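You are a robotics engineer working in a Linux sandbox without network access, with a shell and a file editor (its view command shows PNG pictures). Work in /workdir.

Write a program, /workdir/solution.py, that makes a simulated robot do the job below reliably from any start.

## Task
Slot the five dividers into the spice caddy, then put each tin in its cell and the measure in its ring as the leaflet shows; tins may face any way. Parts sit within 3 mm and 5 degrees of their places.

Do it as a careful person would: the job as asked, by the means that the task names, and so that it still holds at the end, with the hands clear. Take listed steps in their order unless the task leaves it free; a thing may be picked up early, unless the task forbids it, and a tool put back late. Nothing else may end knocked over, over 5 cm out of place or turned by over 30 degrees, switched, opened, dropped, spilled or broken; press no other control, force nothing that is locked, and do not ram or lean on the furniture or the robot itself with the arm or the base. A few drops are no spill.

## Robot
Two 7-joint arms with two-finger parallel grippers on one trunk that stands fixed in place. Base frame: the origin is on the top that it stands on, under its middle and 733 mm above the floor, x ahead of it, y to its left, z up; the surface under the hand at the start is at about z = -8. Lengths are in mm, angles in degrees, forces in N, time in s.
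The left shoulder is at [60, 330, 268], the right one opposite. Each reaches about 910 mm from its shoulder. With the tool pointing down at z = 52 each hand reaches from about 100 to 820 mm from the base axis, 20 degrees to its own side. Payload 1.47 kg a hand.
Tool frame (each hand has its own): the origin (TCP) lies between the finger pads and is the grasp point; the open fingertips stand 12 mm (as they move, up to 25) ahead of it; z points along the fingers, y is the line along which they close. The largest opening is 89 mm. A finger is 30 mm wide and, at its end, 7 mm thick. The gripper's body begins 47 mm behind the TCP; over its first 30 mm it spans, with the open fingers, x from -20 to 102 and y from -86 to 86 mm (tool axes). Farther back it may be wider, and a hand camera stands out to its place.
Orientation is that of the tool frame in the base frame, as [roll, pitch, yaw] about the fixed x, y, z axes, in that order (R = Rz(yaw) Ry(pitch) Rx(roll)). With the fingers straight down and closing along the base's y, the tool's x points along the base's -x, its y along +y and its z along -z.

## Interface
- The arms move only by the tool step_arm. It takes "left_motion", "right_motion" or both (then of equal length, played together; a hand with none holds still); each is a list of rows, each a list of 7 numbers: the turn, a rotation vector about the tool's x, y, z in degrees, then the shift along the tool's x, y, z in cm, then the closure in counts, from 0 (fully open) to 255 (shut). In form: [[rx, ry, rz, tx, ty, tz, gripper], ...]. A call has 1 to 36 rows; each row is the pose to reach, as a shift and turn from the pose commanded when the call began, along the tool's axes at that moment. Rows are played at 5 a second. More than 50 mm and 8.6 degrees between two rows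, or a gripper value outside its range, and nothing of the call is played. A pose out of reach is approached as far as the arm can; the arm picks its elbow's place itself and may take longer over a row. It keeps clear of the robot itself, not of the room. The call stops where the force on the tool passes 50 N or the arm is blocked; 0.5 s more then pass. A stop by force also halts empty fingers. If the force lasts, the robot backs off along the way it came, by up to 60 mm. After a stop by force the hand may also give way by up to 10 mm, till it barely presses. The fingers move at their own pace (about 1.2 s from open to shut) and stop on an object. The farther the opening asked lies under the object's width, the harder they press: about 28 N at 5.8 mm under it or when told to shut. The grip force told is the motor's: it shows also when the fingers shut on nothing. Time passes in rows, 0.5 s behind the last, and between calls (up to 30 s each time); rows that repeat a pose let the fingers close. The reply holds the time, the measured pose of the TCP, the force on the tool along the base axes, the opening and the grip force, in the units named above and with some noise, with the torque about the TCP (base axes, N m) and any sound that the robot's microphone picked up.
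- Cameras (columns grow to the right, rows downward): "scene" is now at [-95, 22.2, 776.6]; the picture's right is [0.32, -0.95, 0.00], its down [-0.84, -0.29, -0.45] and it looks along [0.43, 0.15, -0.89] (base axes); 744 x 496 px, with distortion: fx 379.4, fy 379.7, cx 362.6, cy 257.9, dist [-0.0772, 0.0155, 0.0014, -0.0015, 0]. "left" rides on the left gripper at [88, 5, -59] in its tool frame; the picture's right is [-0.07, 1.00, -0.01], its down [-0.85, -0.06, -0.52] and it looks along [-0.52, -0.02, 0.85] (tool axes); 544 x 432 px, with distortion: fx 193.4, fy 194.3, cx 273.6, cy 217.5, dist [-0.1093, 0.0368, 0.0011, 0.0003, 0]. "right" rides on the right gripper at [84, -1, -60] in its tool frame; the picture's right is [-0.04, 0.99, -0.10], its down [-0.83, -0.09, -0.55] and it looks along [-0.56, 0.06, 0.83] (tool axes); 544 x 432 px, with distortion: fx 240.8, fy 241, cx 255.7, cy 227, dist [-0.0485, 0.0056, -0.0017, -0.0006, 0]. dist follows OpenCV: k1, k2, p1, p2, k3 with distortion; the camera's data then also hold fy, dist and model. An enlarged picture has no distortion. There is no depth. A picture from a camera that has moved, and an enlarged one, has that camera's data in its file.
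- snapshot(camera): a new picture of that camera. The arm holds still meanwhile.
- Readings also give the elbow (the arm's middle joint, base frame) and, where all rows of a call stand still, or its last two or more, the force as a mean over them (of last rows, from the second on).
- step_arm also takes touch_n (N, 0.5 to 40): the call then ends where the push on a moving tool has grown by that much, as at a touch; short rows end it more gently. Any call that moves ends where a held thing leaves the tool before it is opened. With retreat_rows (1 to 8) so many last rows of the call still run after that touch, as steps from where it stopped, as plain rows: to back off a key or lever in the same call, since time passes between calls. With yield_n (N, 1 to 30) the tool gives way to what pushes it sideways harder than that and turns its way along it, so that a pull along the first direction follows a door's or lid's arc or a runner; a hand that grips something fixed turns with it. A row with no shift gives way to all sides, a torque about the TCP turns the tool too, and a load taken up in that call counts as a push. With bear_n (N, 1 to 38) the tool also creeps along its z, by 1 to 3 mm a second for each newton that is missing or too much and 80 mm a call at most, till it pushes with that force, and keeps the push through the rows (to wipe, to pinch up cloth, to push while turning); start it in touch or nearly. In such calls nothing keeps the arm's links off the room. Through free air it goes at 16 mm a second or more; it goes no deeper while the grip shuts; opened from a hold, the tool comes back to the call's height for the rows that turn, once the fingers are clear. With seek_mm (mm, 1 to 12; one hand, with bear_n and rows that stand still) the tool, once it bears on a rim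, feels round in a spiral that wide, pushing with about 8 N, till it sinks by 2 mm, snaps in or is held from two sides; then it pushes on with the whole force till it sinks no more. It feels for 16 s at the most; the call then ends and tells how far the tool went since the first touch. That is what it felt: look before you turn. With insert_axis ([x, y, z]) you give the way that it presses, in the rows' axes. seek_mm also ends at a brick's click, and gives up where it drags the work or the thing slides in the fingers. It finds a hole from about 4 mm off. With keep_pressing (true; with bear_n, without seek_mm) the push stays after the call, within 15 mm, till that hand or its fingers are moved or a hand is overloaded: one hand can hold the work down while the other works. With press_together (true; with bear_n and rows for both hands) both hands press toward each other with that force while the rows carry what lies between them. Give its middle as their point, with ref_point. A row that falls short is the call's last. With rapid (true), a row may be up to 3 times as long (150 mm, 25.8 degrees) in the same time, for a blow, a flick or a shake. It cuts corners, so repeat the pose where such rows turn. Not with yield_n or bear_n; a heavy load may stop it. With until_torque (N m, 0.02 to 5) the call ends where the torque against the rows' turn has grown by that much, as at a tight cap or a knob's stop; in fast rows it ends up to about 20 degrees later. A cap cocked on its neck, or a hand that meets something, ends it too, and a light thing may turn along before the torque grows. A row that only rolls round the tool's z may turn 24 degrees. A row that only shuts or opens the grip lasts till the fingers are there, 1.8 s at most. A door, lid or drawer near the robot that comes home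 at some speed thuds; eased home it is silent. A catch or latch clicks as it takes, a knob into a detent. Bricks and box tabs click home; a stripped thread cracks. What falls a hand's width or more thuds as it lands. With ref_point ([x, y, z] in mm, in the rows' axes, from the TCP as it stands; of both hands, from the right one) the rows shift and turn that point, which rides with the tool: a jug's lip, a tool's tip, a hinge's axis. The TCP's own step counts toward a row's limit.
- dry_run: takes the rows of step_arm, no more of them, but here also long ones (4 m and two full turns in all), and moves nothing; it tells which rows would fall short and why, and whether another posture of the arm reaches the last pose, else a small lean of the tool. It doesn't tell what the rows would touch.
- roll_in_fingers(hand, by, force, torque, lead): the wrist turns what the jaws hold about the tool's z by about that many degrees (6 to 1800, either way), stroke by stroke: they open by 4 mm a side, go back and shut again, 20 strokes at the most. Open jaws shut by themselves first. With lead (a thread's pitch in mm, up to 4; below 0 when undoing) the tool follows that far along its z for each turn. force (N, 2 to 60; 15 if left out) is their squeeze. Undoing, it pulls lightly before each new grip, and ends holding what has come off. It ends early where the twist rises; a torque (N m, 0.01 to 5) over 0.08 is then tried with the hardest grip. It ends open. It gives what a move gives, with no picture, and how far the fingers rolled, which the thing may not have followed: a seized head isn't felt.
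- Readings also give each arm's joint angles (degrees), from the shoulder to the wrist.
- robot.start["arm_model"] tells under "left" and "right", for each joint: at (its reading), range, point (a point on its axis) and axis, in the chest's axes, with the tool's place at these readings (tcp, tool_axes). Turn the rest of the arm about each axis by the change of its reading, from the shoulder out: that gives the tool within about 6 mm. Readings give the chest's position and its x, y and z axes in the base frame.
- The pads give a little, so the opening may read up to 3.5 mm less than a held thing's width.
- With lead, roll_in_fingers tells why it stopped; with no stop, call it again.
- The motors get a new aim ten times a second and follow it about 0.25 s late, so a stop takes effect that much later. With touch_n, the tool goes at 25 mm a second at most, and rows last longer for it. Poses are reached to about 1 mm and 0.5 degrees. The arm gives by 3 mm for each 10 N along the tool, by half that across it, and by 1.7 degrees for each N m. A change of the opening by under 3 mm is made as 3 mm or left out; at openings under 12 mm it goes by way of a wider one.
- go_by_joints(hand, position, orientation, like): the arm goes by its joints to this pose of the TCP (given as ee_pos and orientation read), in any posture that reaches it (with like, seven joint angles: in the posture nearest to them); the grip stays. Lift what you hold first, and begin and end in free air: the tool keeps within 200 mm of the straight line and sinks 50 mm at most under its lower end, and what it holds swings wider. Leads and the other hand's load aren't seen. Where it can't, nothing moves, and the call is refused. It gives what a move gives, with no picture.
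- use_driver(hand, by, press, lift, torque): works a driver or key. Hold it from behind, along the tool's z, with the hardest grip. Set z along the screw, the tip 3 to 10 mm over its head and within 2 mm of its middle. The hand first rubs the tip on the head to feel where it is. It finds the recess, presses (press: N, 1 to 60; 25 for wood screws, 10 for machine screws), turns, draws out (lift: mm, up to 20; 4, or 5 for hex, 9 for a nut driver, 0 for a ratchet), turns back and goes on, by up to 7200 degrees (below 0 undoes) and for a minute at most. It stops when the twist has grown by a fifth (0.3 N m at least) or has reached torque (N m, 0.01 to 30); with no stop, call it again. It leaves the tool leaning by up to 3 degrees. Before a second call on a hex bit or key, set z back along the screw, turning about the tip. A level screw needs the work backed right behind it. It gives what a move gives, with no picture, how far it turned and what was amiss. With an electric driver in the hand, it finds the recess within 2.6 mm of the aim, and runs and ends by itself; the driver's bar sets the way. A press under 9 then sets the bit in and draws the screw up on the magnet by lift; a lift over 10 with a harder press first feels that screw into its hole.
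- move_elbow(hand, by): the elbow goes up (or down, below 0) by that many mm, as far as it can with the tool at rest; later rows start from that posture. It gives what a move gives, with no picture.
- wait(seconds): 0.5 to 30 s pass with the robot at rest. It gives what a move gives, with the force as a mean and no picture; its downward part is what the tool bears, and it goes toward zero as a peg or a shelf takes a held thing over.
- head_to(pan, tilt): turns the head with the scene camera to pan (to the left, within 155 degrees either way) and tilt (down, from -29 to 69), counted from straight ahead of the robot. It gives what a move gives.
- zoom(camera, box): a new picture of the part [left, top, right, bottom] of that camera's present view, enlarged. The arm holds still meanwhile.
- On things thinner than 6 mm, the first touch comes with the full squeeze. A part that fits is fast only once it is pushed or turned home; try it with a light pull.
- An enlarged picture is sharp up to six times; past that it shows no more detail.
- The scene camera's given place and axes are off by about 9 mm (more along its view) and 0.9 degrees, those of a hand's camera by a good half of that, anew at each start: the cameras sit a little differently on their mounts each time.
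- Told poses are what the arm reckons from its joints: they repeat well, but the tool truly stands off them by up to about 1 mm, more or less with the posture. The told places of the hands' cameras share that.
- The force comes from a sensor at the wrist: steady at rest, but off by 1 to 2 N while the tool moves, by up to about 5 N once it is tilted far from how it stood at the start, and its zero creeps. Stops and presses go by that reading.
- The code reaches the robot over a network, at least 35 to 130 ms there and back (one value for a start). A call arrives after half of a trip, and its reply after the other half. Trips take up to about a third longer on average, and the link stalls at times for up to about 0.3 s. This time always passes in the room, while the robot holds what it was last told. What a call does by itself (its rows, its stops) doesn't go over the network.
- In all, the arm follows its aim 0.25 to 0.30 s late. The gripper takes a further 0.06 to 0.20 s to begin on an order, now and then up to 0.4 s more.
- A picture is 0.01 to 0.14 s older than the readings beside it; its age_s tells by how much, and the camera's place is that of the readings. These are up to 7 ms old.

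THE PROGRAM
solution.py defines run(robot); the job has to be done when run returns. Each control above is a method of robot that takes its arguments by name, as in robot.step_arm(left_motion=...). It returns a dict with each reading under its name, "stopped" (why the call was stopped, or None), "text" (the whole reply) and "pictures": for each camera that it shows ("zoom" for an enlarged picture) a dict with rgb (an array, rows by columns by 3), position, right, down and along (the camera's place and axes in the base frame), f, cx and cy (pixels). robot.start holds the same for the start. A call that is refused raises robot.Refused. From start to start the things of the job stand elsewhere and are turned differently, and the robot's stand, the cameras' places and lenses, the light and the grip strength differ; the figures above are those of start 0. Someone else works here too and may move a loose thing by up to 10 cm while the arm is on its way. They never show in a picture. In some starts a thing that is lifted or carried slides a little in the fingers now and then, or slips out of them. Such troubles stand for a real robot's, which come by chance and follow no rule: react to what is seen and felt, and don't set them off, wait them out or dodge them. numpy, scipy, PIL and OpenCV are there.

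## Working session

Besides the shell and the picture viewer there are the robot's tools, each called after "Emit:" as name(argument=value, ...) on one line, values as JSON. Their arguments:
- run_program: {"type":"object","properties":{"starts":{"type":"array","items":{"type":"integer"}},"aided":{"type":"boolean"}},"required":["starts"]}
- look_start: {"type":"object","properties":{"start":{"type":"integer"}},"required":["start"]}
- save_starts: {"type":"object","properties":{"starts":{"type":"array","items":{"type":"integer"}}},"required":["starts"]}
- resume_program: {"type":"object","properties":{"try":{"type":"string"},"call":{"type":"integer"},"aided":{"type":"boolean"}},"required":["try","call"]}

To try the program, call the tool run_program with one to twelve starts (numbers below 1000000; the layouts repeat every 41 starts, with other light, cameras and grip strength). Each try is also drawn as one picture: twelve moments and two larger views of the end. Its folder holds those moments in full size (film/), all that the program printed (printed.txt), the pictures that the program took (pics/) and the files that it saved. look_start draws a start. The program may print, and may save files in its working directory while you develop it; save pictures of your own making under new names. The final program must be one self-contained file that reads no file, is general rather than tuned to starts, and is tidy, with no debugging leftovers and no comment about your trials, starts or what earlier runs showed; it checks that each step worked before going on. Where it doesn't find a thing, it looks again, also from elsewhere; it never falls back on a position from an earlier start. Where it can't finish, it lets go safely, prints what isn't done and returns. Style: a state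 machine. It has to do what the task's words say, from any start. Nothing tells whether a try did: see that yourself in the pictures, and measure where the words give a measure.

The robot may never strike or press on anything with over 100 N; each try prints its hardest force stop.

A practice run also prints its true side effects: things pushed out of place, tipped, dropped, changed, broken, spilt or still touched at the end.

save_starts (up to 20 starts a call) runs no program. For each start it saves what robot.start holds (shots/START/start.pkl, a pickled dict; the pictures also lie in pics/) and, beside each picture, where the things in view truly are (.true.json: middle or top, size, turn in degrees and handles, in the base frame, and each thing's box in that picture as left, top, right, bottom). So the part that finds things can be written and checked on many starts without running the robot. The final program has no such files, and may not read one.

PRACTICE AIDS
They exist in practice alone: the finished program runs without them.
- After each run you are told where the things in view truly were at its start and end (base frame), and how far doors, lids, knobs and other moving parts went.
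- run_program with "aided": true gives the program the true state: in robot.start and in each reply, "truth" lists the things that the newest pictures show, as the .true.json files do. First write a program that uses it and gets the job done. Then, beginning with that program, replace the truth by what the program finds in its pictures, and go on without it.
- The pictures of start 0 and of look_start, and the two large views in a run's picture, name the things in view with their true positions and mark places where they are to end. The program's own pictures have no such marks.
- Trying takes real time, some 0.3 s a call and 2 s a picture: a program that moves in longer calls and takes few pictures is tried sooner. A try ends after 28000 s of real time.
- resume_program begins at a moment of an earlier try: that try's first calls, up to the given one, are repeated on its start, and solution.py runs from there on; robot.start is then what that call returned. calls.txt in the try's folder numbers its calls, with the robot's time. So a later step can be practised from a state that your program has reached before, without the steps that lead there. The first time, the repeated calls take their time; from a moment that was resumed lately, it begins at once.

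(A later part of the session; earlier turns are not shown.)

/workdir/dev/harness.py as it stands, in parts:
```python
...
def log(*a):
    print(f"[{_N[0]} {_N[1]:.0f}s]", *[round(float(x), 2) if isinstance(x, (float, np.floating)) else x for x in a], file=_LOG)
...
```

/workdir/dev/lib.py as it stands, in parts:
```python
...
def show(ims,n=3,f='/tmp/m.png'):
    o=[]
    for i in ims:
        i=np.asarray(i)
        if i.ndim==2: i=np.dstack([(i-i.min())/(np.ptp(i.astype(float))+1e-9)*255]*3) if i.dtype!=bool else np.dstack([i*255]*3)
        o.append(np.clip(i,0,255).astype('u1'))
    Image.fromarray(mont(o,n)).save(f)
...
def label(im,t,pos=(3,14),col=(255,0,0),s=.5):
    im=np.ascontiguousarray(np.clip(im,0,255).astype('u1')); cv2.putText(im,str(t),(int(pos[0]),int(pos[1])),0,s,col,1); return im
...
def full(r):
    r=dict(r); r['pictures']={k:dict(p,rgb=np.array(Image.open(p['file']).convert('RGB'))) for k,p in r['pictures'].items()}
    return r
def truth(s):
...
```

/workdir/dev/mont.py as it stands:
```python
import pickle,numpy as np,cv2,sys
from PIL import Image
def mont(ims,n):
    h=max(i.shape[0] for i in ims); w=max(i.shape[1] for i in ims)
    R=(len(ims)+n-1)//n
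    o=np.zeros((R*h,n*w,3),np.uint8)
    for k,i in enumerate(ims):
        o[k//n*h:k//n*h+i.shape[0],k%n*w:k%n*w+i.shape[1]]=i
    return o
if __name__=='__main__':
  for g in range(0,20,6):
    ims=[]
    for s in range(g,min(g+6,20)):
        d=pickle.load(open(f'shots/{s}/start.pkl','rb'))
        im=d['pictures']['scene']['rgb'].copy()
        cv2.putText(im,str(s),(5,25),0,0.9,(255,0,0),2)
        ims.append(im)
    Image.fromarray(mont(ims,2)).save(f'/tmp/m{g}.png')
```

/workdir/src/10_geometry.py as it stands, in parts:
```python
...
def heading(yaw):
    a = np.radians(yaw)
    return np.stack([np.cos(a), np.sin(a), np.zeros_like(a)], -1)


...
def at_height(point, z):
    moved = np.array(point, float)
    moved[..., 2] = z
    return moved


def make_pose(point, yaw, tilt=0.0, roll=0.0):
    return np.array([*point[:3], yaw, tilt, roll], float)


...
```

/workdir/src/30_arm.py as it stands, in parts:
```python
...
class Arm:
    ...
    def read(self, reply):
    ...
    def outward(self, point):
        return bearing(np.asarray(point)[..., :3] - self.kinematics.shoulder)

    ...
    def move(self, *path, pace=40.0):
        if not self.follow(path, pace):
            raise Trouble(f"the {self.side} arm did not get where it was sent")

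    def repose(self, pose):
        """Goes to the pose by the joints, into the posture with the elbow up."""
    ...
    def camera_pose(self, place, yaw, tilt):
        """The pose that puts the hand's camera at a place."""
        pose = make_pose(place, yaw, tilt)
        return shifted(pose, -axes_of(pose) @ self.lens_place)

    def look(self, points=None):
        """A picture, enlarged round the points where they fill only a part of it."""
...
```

```bash
cd /workdir && cat src/30_arm.py dev/build.py dev/harness.py dev/lib.py dev/m.py; cat /tmp/g.py
```

```text
# ---------------------------------------------------------------- arms

WIDEST = 88.8
TWIST_LIMIT = 128.0


def tip_lead(opening):
    """How far the fingertips stand ahead of the TCP."""
    return np.sqrt(55.0 ** 2 - (opening / 2 - 9.5) ** 2) - 30.5


def hand_boxes(opening):
    """The hand as boxes (low corner, high corner) in the tool frame; the camera comes last."""
    tip, inner = tip_lead(opening), opening / 2
    finger = [((-15, inner, tip - 38), (15, inner + 7, tip)),
              ((-13, inner, tip - 40), (13, inner + 13, tip - 9)),
              ((-14, inner, tip - 52), (14, inner + 24, tip - 39)),
              ((-12, min(inner + 4, 28), -85), (12, 48 + 0.86 * inner, tip - 52))]
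    mirrored = [((a[0], -b[1], a[2]), (b[0], -a[1], b[2])) for a, b in finger]
    body = [((-24, -50, -70), (24, 50, -44)), ((-50, -52, -150), (34, 52, -66)),
            ((-45, -45, -260), (45, 45, -150)), ((30, -22, -115), (106, 22, -50))]
    return np.array(finger + mirrored + body, float)


def box_corners(box, margin=0.0):
    return np.array(list(itertools.product(*zip(box[0] - margin, box[1] + margin))))


def clearance(poses, boxes, points):
    """For each pose, the least distance between the points and boxes that ride with the tool."""
    middle, half = boxes.mean(1), (boxes[:, 1] - boxes[:, 0]) / 2
    low, high = boxes[:, 0].min(0) - 40, boxes[:, 1].max(0) + 40
    least = np.full(len(poses), 40.0)
    for i, (pose, axes) in enumerate(zip(poses, axes_of(poses))):
        local = (points - pose[:3]) @ axes
        local = local[np.all((local > low) & (local < high), 1)]
        if len(local):
            out = np.abs(local[:, None] - middle) - half
            least[i] = min(40.0, np.min(norm(np.maximum(out, 0)) + np.minimum(out.max(-1), 0)))
    return least


def lowest(poses, boxes):
    corners = np.concatenate([box_corners(box) for box in boxes])
    return np.asarray(poses)[..., 2] + (axes_of(poses)[..., 2, :] @ corners.T).min(-1)


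def subdivide(start, path, shift, turn):
    """The poses along a path, no farther apart than the given shift and turn."""
    poses = []
    for goal in path:
        change = goal - start
        count = int(max(1, np.ceil(norm(change[:3]) / shift), np.ceil(np.abs(change[3:]).sum() / turn)))
        poses += [start + change * k / count for k in range(1, count + 1)]
        start = goal
    return np.array(poses)


class Kinematics:
    """Postures of one arm with its elbow up."""

    def __init__(self, start, side):
        model = start["arm_model"][side]
        chest, turn = np.array(start["chest position"]), np.array(start["chest axes"])
        self.at = np.array(model["at"])
        self.points = np.array(model["point"]) @ turn + chest
        self.axes = unit(np.array(model["axis"]) @ turn)
        self.tcp = np.array(model["tcp"]) @ turn + chest
        self.tool = Rotation.from_matrix((np.array(model["tool_axes"]) @ turn).T).as_matrix()
        self.limits = np.array(model["range"]).T + [[6], [-6]]
        self.limits[0, 3] = 32
        self.shoulder = self.points[0]

    def forward(self, joints):
        """Joint places, joint axes, TCPs and tool axes for many sets of joint angles."""
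        turn, shift = np.tile(np.eye(3), (len(joints), 1, 1)), np.zeros((len(joints), 3))
        places, axes = [], []
        for point, axis, angles in zip(self.points, self.axes, np.radians(joints - self.at).T):
            places.append(turn @ point + shift)
            axes.append(turn @ axis)
            turn = turn @ Rotation.from_rotvec(angles[:, None] * axis).as_matrix()
            shift = places[-1] - turn @ point
        return np.stack(places, 1), np.stack(axes, 1), turn @ self.tcp + shift, turn @ self.tool

    def solve(self, poses):
        """Joint angles for many poses, and which of the poses they reach."""
        poses = np.asarray(poses)
        goal, sense = axes_of(poses), np.sign(self.axes[0, 2])
        outward = bearing(poses[:, :3] - self.shoulder)
        twist = wrap(poses[:, 3] - outward)
        joints = np.zeros((len(poses), 7)) + [0, 15, 0, 110, 0, 55, 0]
        joints[:, 0], joints[:, 6] = sense * outward, -sense * twist
        freedom = np.array([1, 1, 0.05, 1, 1, 1, 1])
        for _ in range(30):
            places, axes, tcp, tool = self.forward(joints)
            miss = np.c_[poses[:, :3] - tcp, 200 * Rotation.from_matrix(goal @ tool.transpose(0, 2, 1)).as_rotvec()]
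            if np.abs(miss).max() < 0.05:
                break
            rates = np.concatenate([np.cross(axes, tcp[:, None] - places), 200 * axes], 2) * freedom[:, None]
            step = np.linalg.solve(rates @ rates.transpose(0, 2, 1) + 30 * np.eye(7), rates @ miss[..., None])
            step = np.degrees(step[..., 0]) * freedom
            joints = np.clip(joints + step / np.maximum(1, np.abs(step).max(1) / 15)[:, None], *self.limits)
        return joints, (norm(miss) < 1.0) & (np.abs(joints[:, 6]) < 165)

    def balls(self, joints):
        """Middles and radii of balls that enclose the arm from its elbow to its wrist."""
        places, axes, _, _ = self.forward(joints)
        elbow, wrist = places[:, 3], places[:, 5]
        back = axes[:, 4] * np.sign(np.sum(axes[:, 4] * (elbow - wrist), 1))[:, None]
        middles = [elbow, places[:, 6]] + [wrist + back * k for k in (0, 60, 120, 180, 240, 300)]
        return np.stack(middles, 1), np.array([90.0, 50, 70, 70, 60, 55, 55, 60])


class Arm:
    """One arm with its gripper and camera. It keeps track of the pose last commanded."""

    def __init__(self, robot, side):
        self.robot, self.side = robot, side
        self.kinematics = Kinematics(robot.start, side)
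        self.read(robot.start)
        self.aim = self.pose.copy()
        self.closure = 0.0
        self.mount = np.zeros(6)
        self.lens = View(robot.start["pictures"][side])
        self.lens_place = (self.lens.place - self.pose[:3]) @ axes_of(self.pose)
        self.lens_axes = axes_of(self.pose).T @ self.lens.axes
        self.load = None

    def read(self, reply):
        def reading(name):
            return np.array(reply[f"{self.side}_{name}"], float)

        axes = Rotation.from_euler("xyz", reading("orientation"), degrees=True).as_matrix()
        self.pose = self.unwound(pose_from(reading("ee_pos"), axes))
        self.force, self.moment = reading("wrist_force"), reading("moment")
        self.opening, self.joints = float(reading("grip_width")), reading("joint angles")
        self.stopped = reply.get("stopped")

    def outward(self, point):
        return bearing(np.asarray(point)[..., :3] - self.kinematics.shoulder)

    def twist(self, pose):
        return wrap(np.asarray(pose)[..., 3] - self.outward(pose))

    def unwound(self, pose):
        """The same pose, with its yaw counted so that the wrist never turns through its stop."""
        pose = np.array(pose, float)
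        pose[..., 3] = self.outward(pose) + self.twist(pose)
        return pose

    def rows(self, poses):
        start = axes_of(self.aim)
        turns = Rotation.from_matrix(start.T @ axes_of(poses)).as_rotvec(degrees=True)
        return np.c_[turns, (poses[:, :3] - self.aim[:3]) @ start / 10, np.full(len(poses), self.closure)].tolist()

    def can_follow(self, path):
        poses = subdivide(self.aim, self.unwound(path), 150, 25)
        try:
            return "fall short" not in self.robot.dry_run(**{f"{self.side}_motion": self.rows(poses)})["text"]
        except self.robot.Refused:
            return False

    def follow(self, path, pace=40.0, **options):
        """Moves along the path at pace mm a row. Returns whether it came to its end unstopped."""
        poses = subdivide(self.aim, self.unwound(path), pace, 7.5)
        poses = np.r_[poses, poses[-1:]]
        for part in np.array_split(poses, (len(poses) + 35) // 36):
            self.read(self.robot.step_arm(**{f"{self.side}_motion": self.rows(part)}, **options))
            if self.stopped:
                log("  stopped", self.side, self.stopped[:150], self.pose, self.force)  #dbg
                line = subdivide(self.aim, np.r_[[self.aim], part], 0.1, 0.1)
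                self.aim = line[np.argmin(norm(line - self.pose))]
                break
            self.aim = part[-1]
        if norm(self.pose - self.aim) > 8:
            log("  FELL SHORT", self.side, self.aim, self.pose, self.joints)  #dbg
            self.aim = self.pose.copy()
            return False
        return not self.stopped

    def move(self, *path, pace=40.0):
        if not self.follow(path, pace):
            raise Trouble(f"the {self.side} arm did not get where it was sent")

    def repose(self, pose):
        """Goes to the pose by the joints, into the posture with the elbow up."""
        joints, _ = self.kinematics.solve([pose])
        angles = Rotation.from_matrix(axes_of(pose)).as_euler("xyz", degrees=True)
        self.read(self.robot.go_by_joints(hand=self.side, position=pose[:3].tolist(),
                                          orientation=angles.tolist(), like=joints[0].tolist()))
        arrived = norm(self.pose - self.unwound(pose)) < 5
        self.aim = self.unwound(pose) if arrived else self.pose.copy()

    def ask_opening(self, opening):
        """Sets the opening that the next rows will carry."""
        self.closure = float(np.clip((WIDEST - opening) / WIDEST * 255, 0, 255))

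    def grip(self, opening):
        self.ask_opening(opening)
        self.read(self.robot.step_arm(**{f"{self.side}_motion": self.rows(np.array([self.aim] * 2))}))

    def rest(self):
        self.read(self.robot.wait(seconds=0.5))

    def camera_at(self, pose):
        """The view, without a new picture, that the hand's camera has at a pose."""
        view = copy.copy(self.lens)
        view.told_place = pose[:3] + axes_of(pose) @ self.lens_place
        view.told_axes = axes_of(pose) @ self.lens_axes
        view.remount(self.mount)
        return view

    def camera_pose(self, place, yaw, tilt):
        """The pose that puts the hand's camera at a place."""
        pose = make_pose(place, yaw, tilt)
        return shifted(pose, -axes_of(pose) @ self.lens_place)

    def look(self, points=None):
        """A picture, enlarged round the points where they fill only a part of it."""
        picture = None
        if points is not None:
            size = np.array(self.lens.rgb.shape[1::-1], float)
            pixels = np.clip(self.camera_at(self.pose).project(np.reshape(points, (-1, 3))), 0, size)
            low, high = pixels.min(0), pixels.max(0)
            share = max(np.max((high - low) / size), 1 / 6)
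            if share < 0.85:
                low = np.clip((low + high - share * size) / 2, 0, size * (1 - share))
                box = np.floor(np.r_[low, low + share * size]).tolist()
                picture = self.robot.zoom(camera=self.side, box=box)["pictures"]["zoom"]
        if picture is None:
            picture = self.robot.snapshot(camera=self.side)["pictures"][self.side]
        view = View(picture, self.mount)
        for box in hand_boxes(self.opening)[:-2]:
            view.hide(self.pose[:3] + np.maximum(box_corners(box, 2.5), [-99, -99, -85]) @ axes_of(self.pose).T)
        return view


import glob,sys
s=''.join(open(f).read() for f in sorted(glob.glob('/workdir/src/*.py')))
if 'final' in sys.argv: s=''.join(l for l in s.splitlines(True) if '#dbg' not in l).rstrip()+'\n'
else: s+=''.join(open(f).read() for f in sys.argv[1:])+open('/workdir/dev/harness.py').read()
compile(s,'solution.py','exec')
open('/workdir/solution.py','w').write(s); print(len(s.splitlines()),'lines')


# ---- development harness
import pickle as _pickle, os as _os, sys as _sys, traceback as _tb
np.set_printoptions(precision=2, suppress=True, linewidth=220)
_LOG = open("log.txt", "w", buffering=1); _N = [0, 0.0]
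def log(*a):
    print(f"[{_N[0]} {_N[1]:.0f}s]", *[round(float(x), 2) if isinstance(x, (float, np.floating)) else x for x in a], file=_LOG)
class _Recorder:
    def __init__(s, robot):
        s._r = robot; s.start = robot.start; s.Refused = robot.Refused; s._f = open("rec.pkl", "wb"); s._dump("start", {}, robot.start); s._truth = {}; s._watch(robot.start)
    def _dump(s, name, kw, r):
        if isinstance(r, dict):
            r = dict(r); r["pictures"] = {k: {a: (b if a != "rgb" else int(b.astype("int64").sum())) for a, b in p.items()} for k, p in r.get("pictures", {}).items()}
        _pickle.dump((name, kw, r), s._f); s._f.flush()
    def _watch(s, r):
        if r.get("truth"): s.truth = r["truth"]
    def __getattr__(s, name):
        f = getattr(s._r, name)
        def call(**kw):
            try: r = f(**kw)
            except s.Refused as e:
                s._dump(name, kw, str(e)); log("REFUSED", name, e); raise
            _N[0] += 1; _N[1] = r.get("t", _N[1]); s._dump(name, kw, r); s._watch(r)
            if name == "dry_run" and "fall short" in r["text"]: log("  dry:", r["text"][:300])
            for k in r:
                if "sound" in k or "hear" in k: log("  SOUND", k, r[k])
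            return r
        return call
_run = run
def run(robot):
    t0 = _os.times()
    try: _run(_Recorder(robot))
    except Exception:
        log(_tb.format_exc()); print("CRASH", _tb.format_exc()[-300:])
    t1 = _os.times(); log("real", t1.elapsed - t0.elapsed, "cpu", t1.user - t0.user)
import sys,glob,json,pickle,os,time
sys.path.insert(0,'/workdir/dev')
from mont import mont
from PIL import Image
for _f in sorted(glob.glob('/workdir/src/*.py')): exec(compile(open(_f).read(),_f,'exec'))
np.set_printoptions(precision=2,suppress=True,linewidth=200)
def log(*a): print(*a)
def loadpic(f):
    d=json.load(open(f[:-4]+'.json')); d['rgb']=np.array(Image.open(f).convert('RGB')); return d
def show(ims,n=3,f='/tmp/m.png'):
    o=[]
    for i in ims:
        i=np.asarray(i)
        if i.ndim==2: i=np.dstack([(i-i.min())/(np.ptp(i.astype(float))+1e-9)*255]*3) if i.dtype!=bool else np.dstack([i*255]*3)
        o.append(np.clip(i,0,255).astype('u1'))
    Image.fromarray(mont(o,n)).save(f)
def draw(view,pts,im=None,col=(255,0,0),sc=1,r=0):
    if im is None:
        im=cv2.resize(view.rgb*(0.6+0.4*view.free[...,None]),None,fx=sc,fy=sc,interpolation=cv2.INTER_CUBIC).clip(0,255).astype('u1')
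    for p in view.project(np.reshape(pts,(-1,3))):
        p=(p+.5)*sc-.5
        if np.abs(p).max()<1e4: cv2.circle(im,(int(round(p[0])),int(round(p[1]))),r,col,-1)
    return im
def label(im,t,pos=(3,14),col=(255,0,0),s=.5):
    im=np.ascontiguousarray(np.clip(im,0,255).astype('u1')); cv2.putText(im,str(t),(int(pos[0]),int(pos[1])),0,s,col,1); return im
def record(run):
    """list of (name,kw,reply) with rgb file names filled in"""
    run=run if '/' in run else '/workdir/runs/'+run
    f=open(run+'/rec.pkl','rb'); R=[]
    while True:
        try: R.append(pickle.load(f))
        except EOFError: break
    files=sorted(glob.glob(run+'/pics/*.png'),key=lambda x:int(os.path.basename(x).split('_')[0]))
    by={}
    for x in files: by.setdefault(os.path.basename(x)[:-4].split('_')[1],[]).append(x)
    need={}
    for n,kw,r in R:
        if isinstance(r,dict):
            for k,p in r['pictures'].items(): need.setdefault(k,[]).append(p)
    for k in need:
        if len(need[k])!=len(by.get(k,[])): print('pic count',k,len(need[k]),len(by.get(k,[])))
        for p,x in zip(need[k][::-1],by.get(k,[])[::-1]): p['file']=x
    return R
def full(r):
    r=dict(r); r['pictures']={k:dict(p,rgb=np.array(Image.open(p['file']).convert('RGB'))) for k,p in r['pictures'].items()}
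    return r
def truth(s):
    th={}
    for k in (s%41,s%41+41):
      for c in ['scene','left','right']:
        f=f'/workdir/shots/{k}/pics/000_{c}.true.json'
        if os.path.exists(f):
            for t in json.load(open(f))['things']:
                if not any(u['name']==t['name'] and apart(u['centre'],t['centre'])<5 for u in th.values()): th[len(th)]=t
    return list(th.values())
import sys; sys.path.insert(0,'/workdir/dev')
from mont import *
n=int(sys.argv[1]); sc=float(sys.argv[2])
ims=[]
for f in sys.argv[3:]:
    im=np.array(Image.open(f).convert('RGB'))
    if sc!=1: im=cv2.resize(im,None,fx=sc,fy=sc,interpolation=cv2.INTER_AREA if sc<1 else cv2.INTER_CUBIC)
    cv2.putText(im,f.split('/')[-1][:-4],(3,14),0,0.5,(255,0,0),1)
    ims.append(im)
Image.fromarray(mont(ims,n)).save('/tmp/m.png')
exec(open('/workdir/dev/lib.py').read())
for run,c,s,yaw,z in[('005_start2',[534,-50],280/312,-17,-145),('005_start0',[326,167],1,-16,32)]:
    fs=sorted(glob.glob(f'runs/{run}/pics/*.png'))[3:]
    V=[View(loadpic(f)) for f in fs if 'zoom' in f]
    for v in V: v.free[380:]=0
    c0=np.r_[c,z]-heading(yaw)*20*s
    def outline(p,view):
        x,y,z,a,L,W=p[:6]; ex,ey=heading(a),heading(a+90); o=np.array([x,y,z]); P=[];N=[];T=[];S=[]
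        for n,t,h,l in[(ex,ey,L/2,W/2),(-ex,ey,L/2,W/2),(ey,ex,W/2,L/2),(-ey,ex,W/2,L/2)]:
            for k in np.linspace(-.93,.93,40): P.append(o+n*h+t*l*k);N.append(n);T.append(t);S.append((view.place-o)@n<h)
        return np.array(P),np.array(N),np.array(T),np.array(S)
    p=np.r_[c0,yaw,272*s,208*s,np.zeros(6)]
    for reach in(10,6,3,1.5,1):
        E=[Edges(v,*outline(p,v),reach,warm_lightness) for v in V]
        def f(p):
            for v in V: v.remount(p[6:])
            return np.concatenate([e.misses(outline(p,e.view)[0]) for e in E])
        p=least_squares(f,p,loss='cauchy',f_scale=reach/5).x; r=f(p)
        print(p,np.median(abs(r)),len(r))
    print([np.round(np.median(abs(e.misses(outline(p,e.view)[0]))),2) for e in E])
    ex,ey=heading(p[3]),heading(p[3]+90)
    ims=[]
    for k,(a,b,dz) in [(6,(130,-32,0)),(8,(155,-64,-20)),(11,(0,98,0))]:
        a,b=round(a*s/5)*5,round(b*s/5)*5
        pa=Patch(p[:3]+ex*a+ey*b+UP*dz*s,25,.1,ex,-ey); im=V[k].sample(pa.points)[0]
        im[::50,::4]=(0,0,255); im[::4,::50]=(0,0,255); ims.append(label(im,(a,b)))
    pickle.dump(p,open(f'/tmp/{run}.p','wb'))
    if run=='005_start2': I=ims
show(I+ims)
```

View /workdir/start0/pics/000_scene.png

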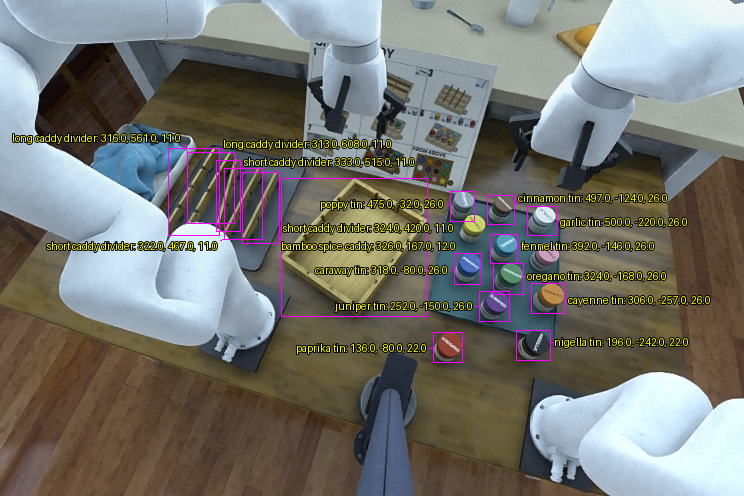

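```bash
cd /workdir && ls runs/*/ && ls runs/*/pics | head -200 | tr '\n' ' '; ls shots/0 shots/0/pics; cat shots/0/pics/000_scene.true.json | head -c 3000
```

```text
runs/004_start0/:
calls.txt
film
film.png
l1.pkl
l2.pkl
l3.pkl
l4.pkl
l5.pkl
l6.pkl
pics
printed.txt
solution.py
z1.pkl
z2.pkl
z3.pkl

runs/005_start0/:
calls.txt
film
film.png
pics
printed.txt
solution.py

runs/005_start2/:
calls.txt
film
film.png
pics
printed.txt
solution.py

runs/006_start12/:
calls.txt
film
film.png
log.pkl
pics
printed.txt
solution.py

runs/006_start2/:
calls.txt
film
film.png
log.pkl
pics
printed.txt
solution.py

runs/006_start7/:
calls.txt
film
film.png
log.pkl
pics
printed.txt
solution.py

runs/006_start9/:
calls.txt
film
film.png
log.pkl
pics
printed.txt
solution.py
runs/004_start0/pics: 000_left.json 000_left.png 000_right.json 000_right.png 000_scene.json 000_scene.png 003_scene.json 003_scene.png 004_zoom.json 004_zoom.png 005_zoom.json 005_zoom.png 006_zoom.json 006_zoom.png 008_left.json 008_left.png 009_zoom.json 009_zoom.png 012_left.json 012_left.png 013_zoom.json 013_zoom.png 015_left.json 015_left.png 016_zoom.json 016_zoom.png  runs/005_start0/pics: 000_left.json 000_left.png 000_right.json 000_right.png 000_scene.json 000_scene.png 008_left.json 008_left.png 009_zoom.json 009_zoom.png 011_left.json 011_left.png 012_zoom.json 012_zoom.png 015_left.json 015_left.png 016_zoom.json 016_zoom.png 018_left.json 018_left.png 019_zoom.json 019_zoom.png 022_left.json 022_left.png 023_zoom.json 023_zoom.png 025_left.json 025_left.png 026_zoom.json 026_zoom.png 030_left.json 030_left.png 031_zoom.json 031_zoom.png 035_left.json 035_left.png 036_zoom.json 036_zoom.png 040_left.json 040_left.png 041_zoom.json 041_zoom.png 044_left.json 044_left.png 045_zoom.json 045_zoom.png 049_left.json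 049_left.png 050_zoom.json 050_zoom.png 054_left.json 054_left.png 055_zoom.json 055_zoom.png 058_left.json 058_left.png 060_left.json 060_left.png 062_left.json 062_left.png 065_left.json 065_left.png 067_left.json 067_left.png 069_left.json 069_left.png  runs/005_start2/pics: 000_left.json 000_left.png 000_right.json 000_right.png 000_scene.json 000_scene.png 008_right.json 008_right.png 009_zoom.json 009_zoom.png 011_right.json 011_right.png 012_zoom.json 012_zoom.png 015_right.json 015_right.png 016_zoom.json 016_zoom.png 018_right.json 018_right.png 019_zoom.json 019_zoom.png 022_right.json 022_right.png 023_zoom.json 023_zoom.png 025_right.json 025_right.png 026_zoom.json 026_zoom.png 030_right.json 030_right.png 031_zoom.json 031_zoom.png 034_right.json 034_right.png 035_zoom.json 035_zoom.png 039_right.json 039_right.png 040_zoom.json 040_zoom.png 044_right.json 044_right.png 045_zoom.json 045_zoom.png 048_right.json 048_right.png 049_zoom.json 049_zoom.png 053_right.json 053_right.png 054_zoom.json 054_zoom.png 058_right.json 058_right.png 060_right.json 060_right.png 063_right.json 063_right.png 065_right.json 065_right.png 067_right.json 067_right.png 070_right.json 070_right.png  runs/006_start12/pics: 000_left.json 000_left.png 000_right.json 000_right.png 000_scene.json 000_scene.png 066_zoom.json 066_zoom.png 068_zoom.json 068_zoom.png 070_zoom.json 070_zoom.png 073_zoom.json 073_zoom.png 075_zoom.json 075_zoom.png 077_zoom.json 077_zoom.png 078_right.json 078_right.png 079_scene.json 079_scene.png 081_zoom.json 081_zoom.png 082_right.json 082_right.png 083_zoom.json 083_zoom.png 084_zoom.json 084_zoom.png 085_zoom.json 085_zoom.png 086_zoom.json 086_zoom.png  shots/0:
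pics
start.pkl

shots/0/pics:
000_left.json
000_left.png
000_left.true.json
000_right.json
000_right.png
000_right.true.json
000_scene.json
000_scene.png
000_scene.true.json
{"time_s": 0.0, "things": [{"name": "bamboo spice caddy", "centre": [326.0, 167.0, 12.0], "size": [312.0, 208.0, 40.0], "yaw": -16.0, "tilt": 0, "foot_top_z": [-8.0, 32.0], "box": [281, 178, 427, 316]}, {"name": "long caddy divider", "centre": [313.0, 608.0, 11.0], "size": [259.0, 6.0, 29.0], "yaw": -177.0, "tilt": 0, "foot_top_z": [-3.0, 26.0], "box": [168, 148, 219, 235]}, {"name": "long caddy divider", "centre": [316.0, 561.0, 11.0], "size": [259.0, 6.0, 29.0], "yaw": -177.0, "tilt": 0, "foot_top_z": [-3.0, 26.0], "box": [187, 152, 234, 223]}, {"name": "short caddy divider", "centre": [333.0, 515.0, 11.0], "size": [196.0, 6.0, 29.0], "yaw": -164.0, "tilt": 0, "foot_top_z": [-3.0, 26.0], "box": [216, 160, 240, 231]}, {"name": "short caddy divider", "centre": [322.0, 467.0, 11.0], "size": [196.0, 6.0, 29.0], "yaw": -177.0, "tilt": 0, "foot_top_z": [-3.0, 26.0], "box": [224, 168, 262, 239]}, {"name": "short caddy divider", "centre": [324.0, 420.0, 11.0], "size": [196.0, 6.0, 29.0], "yaw": -177.0, "tilt": 0, "foot_top_z": [-3.0, 26.0], "box": [242, 172, 279, 243]}, {"name": "caraway tin", "centre": [318.0, -80.0, 26.0], "size": [46.0, 46.0, 58.0], "yaw": 67.0, "tilt": 0, "foot_top_z": [-4.0, 55.0], "box": [454, 253, 481, 284]}, {"name": "cayenne tin", "centre": [306.0, -257.0, 26.0], "size": [46.0, 46.0, 58.0], "yaw": 86.0, "tilt": 0, "foot_top_z": [-4.0, 55.0], "box": [531, 283, 564, 313]}, {"name": "cinnamon tin", "centre": [497.0, -124.0, 26.0], "size": [46.0, 46.0, 58.0], "yaw": 53.0, "tilt": 0, "foot_top_z": [-4.0, 55.0], "box": [487, 195, 514, 224]}, {"name": "fennel tin", "centre": [392.0, -146.0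, 26.0], "size": [46.0, 46.0, 58.0], "yaw": 141.0, "tilt": 0, "foot_top_z": [-4.0, 55.0], "box": [490, 234, 517, 263]}, {"name": "garlic tin", "centre": [500.0, -220.0, 26.0], "size": [46.0, 46.0, 58.0], "yaw": 54.0, "tilt": 0, "foot_top_z": [-4.0, 55.0], "box": [527, 206, 556, 235]}, {"name": "juniper tin", "centre": [252.0, -150.0, 26.0], "size": [46.0, 46.0, 58.0], "yaw": -114.0, "tilt": 0, "foot_top_z": [-4.0, 55.0], "box": [479, 291, 509, 321]}, {"name": "nigella tin", "centre": [196.0, -242.0, 22.0], "size": [46.0, 46.0, 58.0], "yaw": 167.0, "tilt": 0, "foot_top_z": [-8.0, 51.0], "box": [516, 330, 550, 360]}, {"name": "oregano tin", "centre": [324.0, -168.0, 26.0], "size": [46.0, 46.0, 58.0], "yaw": -100.0, "tilt": 0, "foot_top_z": [-4.0, 55.0], "box": [493, 263, 523, 294]}, {"name": "paprika tin", "centre": [136.0, -80.0, 22.0], "size": [46.0, 46.0, 58.0], "yaw": 69.0, "tilt": 0, "foot_top_z": [-8.0, 51.0], "box": [433, 332, 462, 362]}, {"name": "poppy tin", "centre": [475.0, -32.0, 26.0], "size": [46.0, 46.0, 58.0], "yaw": -156.0, "tilt": 0, "foot_top_z": [-4.0, 55.0], "box": [450, 191, 474, 221]}]}
```

```bash
cd /workdir && python3 dev/m.py 4 0.8 runs/004_start0/pics/0{08,12,15}_left.png runs/004_start0/pics/0{04,09,13,16}_zoom.png runs/005_start0/pics/0{58,60,62,65,69}_left.png
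```

```text
(no output)
```

View /tmp/m.png

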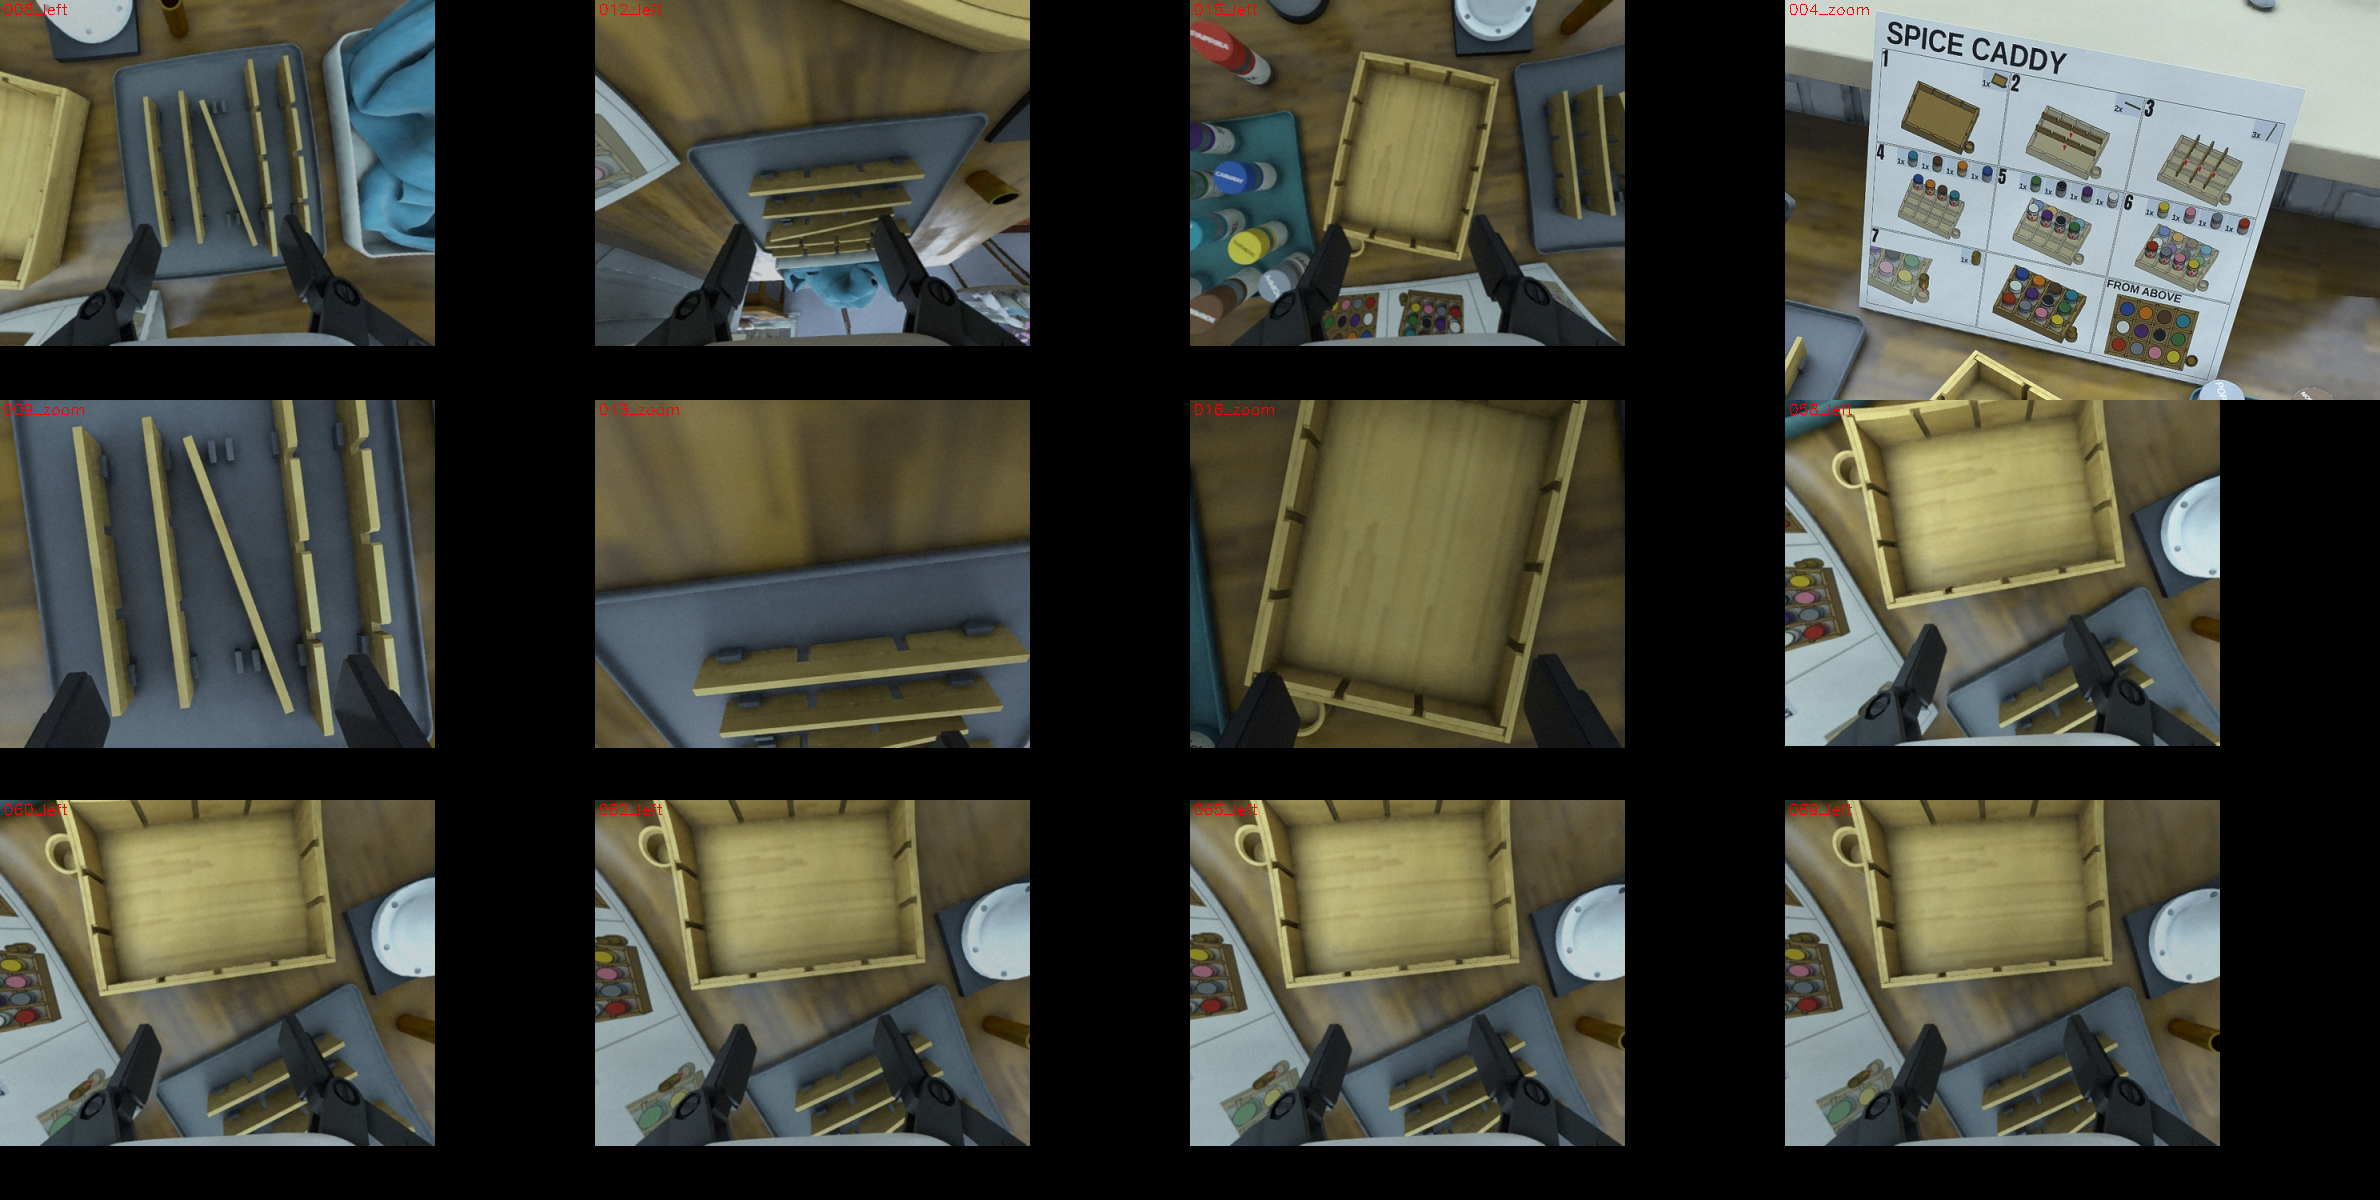

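```bash
cd /workdir && cat > /tmp/map.py <<'E'
exec(open('/workdir/dev/lib.py').read())
ims=[]
for s in range(41):
    im=np.full((200,330,3),255,'u1'); k=0.2
    def P(p): return (int(165-p[1]*k),int(185-p[0]*k))
    for y in(330,-330): cv2.circle(im,P((60,y)),13,(0,0,0),1)
    for t in truth(s):
        c=np.array(t['centre']); n=t['name']
        if n.endswith('tin'): cv2.circle(im,P(c),4,(255,0,0) if t['tilt']>3 else (0,130,0),-1)
        else:
            ex,ey=heading(t['yaw']),heading(t['yaw']+90); L,W=t['size'][:2]
            col=(0,0,255) if 'caddy' in n else (200,0,200)
            if 'caddy' not in n: print(s,n,t['centre'],t['size'],t['tilt'])
            cv2.polylines(im,[np.array([P(c+ex*a*L/2+ey*b*W/2) for a,b in[(1,1),(1,-1),(-1,-1),(-1,1)]])],True,col,1)
    cv2.rectangle(im,(0,0),(329,199),(0,0,0),1)
    ims.append(label(im,s))
show(ims,6)
E
python3 /tmp/map.py | head -40; cat dev/mont.py
```

```text
import pickle,numpy as np,cv2,sys
from PIL import Image
def mont(ims,n):
    h=max(i.shape[0] for i in ims); w=max(i.shape[1] for i in ims)
    R=(len(ims)+n-1)//n
    o=np.zeros((R*h,n*w,3),np.uint8)
    for k,i in enumerate(ims):
        o[k//n*h:k//n*h+i.shape[0],k%n*w:k%n*w+i.shape[1]]=i
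    return o
if __name__=='__main__':
  for g in range(0,20,6):
    ims=[]
    for s in range(g,min(g+6,20)):
        d=pickle.load(open(f'shots/{s}/start.pkl','rb'))
        im=d['pictures']['scene']['rgb'].copy()
        cv2.putText(im,str(s),(5,25),0,0.9,(255,0,0),2)
        ims.append(im)
    Image.fromarray(mont(ims,2)).save(f'/tmp/m{g}.png')
```

View /tmp/m.png

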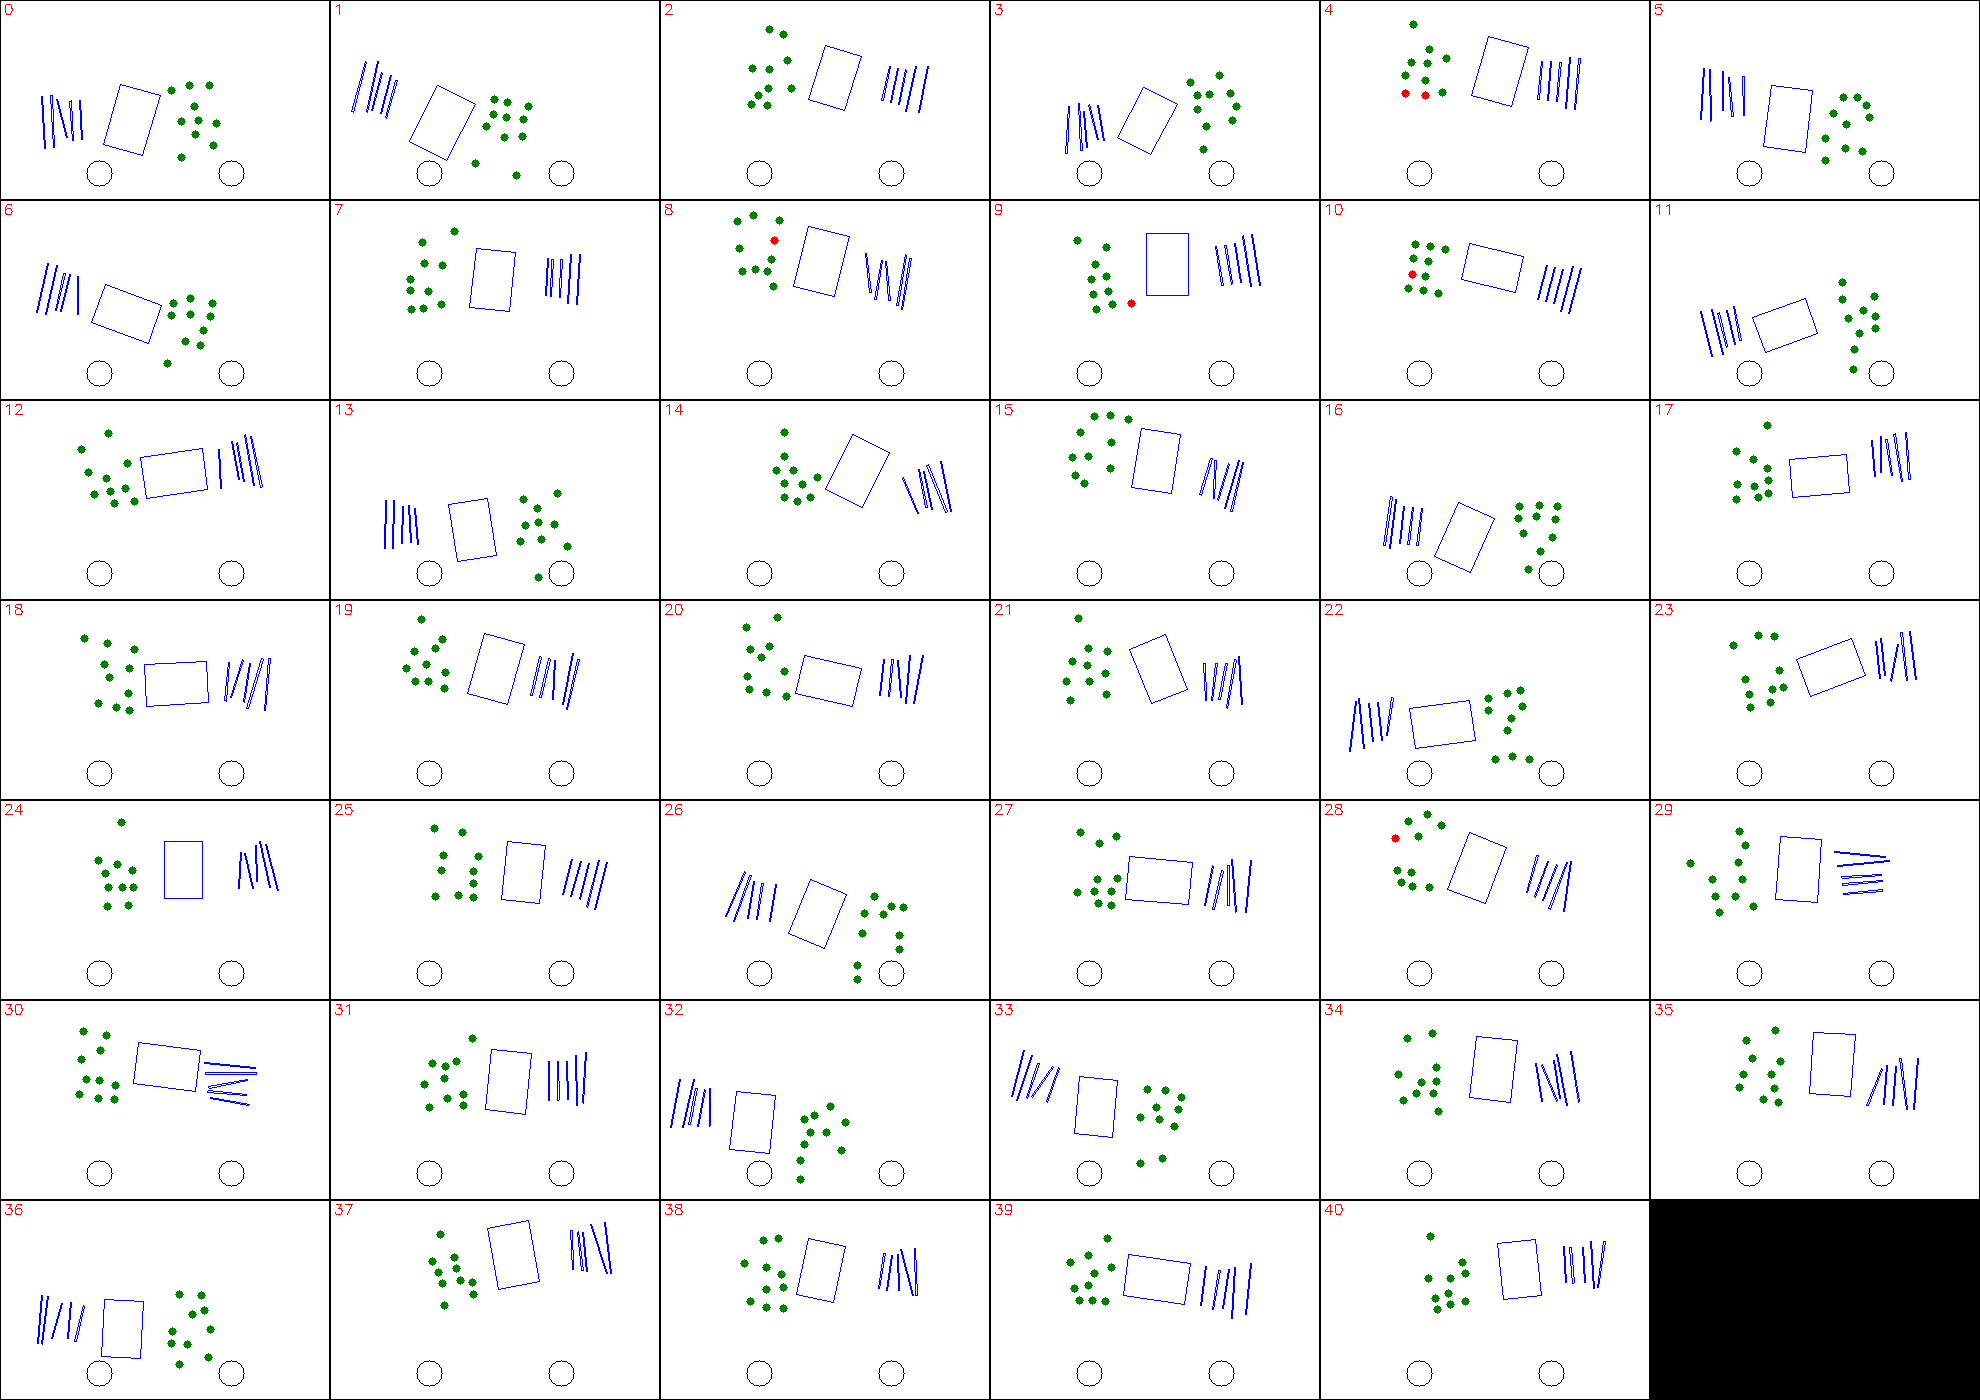

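```bash
cd /workdir && cat > dev/x_survey.py <<'E'
def run(robot):
    arms=[Arm(robot,s) for s in("left","right")]
    def park(a,sg):
        p=np.array([330,sg*600,380.]); return make_pose(p,a.outward(p),10)
    for a,sg in zip(arms,(1,-1)):
        a.move(at_height(a.aim,380)); a.repose(park(a,sg)); log(a.pose,a.joints)
    for a,sg in zip(arms,(1,-1)):
        for x,y,tilt in[(450,560,28),(650,330,28),(600,80,28),(330,60,35)]:
            c=np.array([x,sg*y,450.]); p=a.camera_pose(c,a.outward(c)*.5,tilt)
            a.move(p); log(a.aim,a.pose,a.joints); a.look()
        a.move(make_pose([450,sg*330,380],0,10),park(a,sg)); log(a.pose,a.joints)
E
python3 dev/build.py dev/x_survey.py
```

```text
547 lines
```

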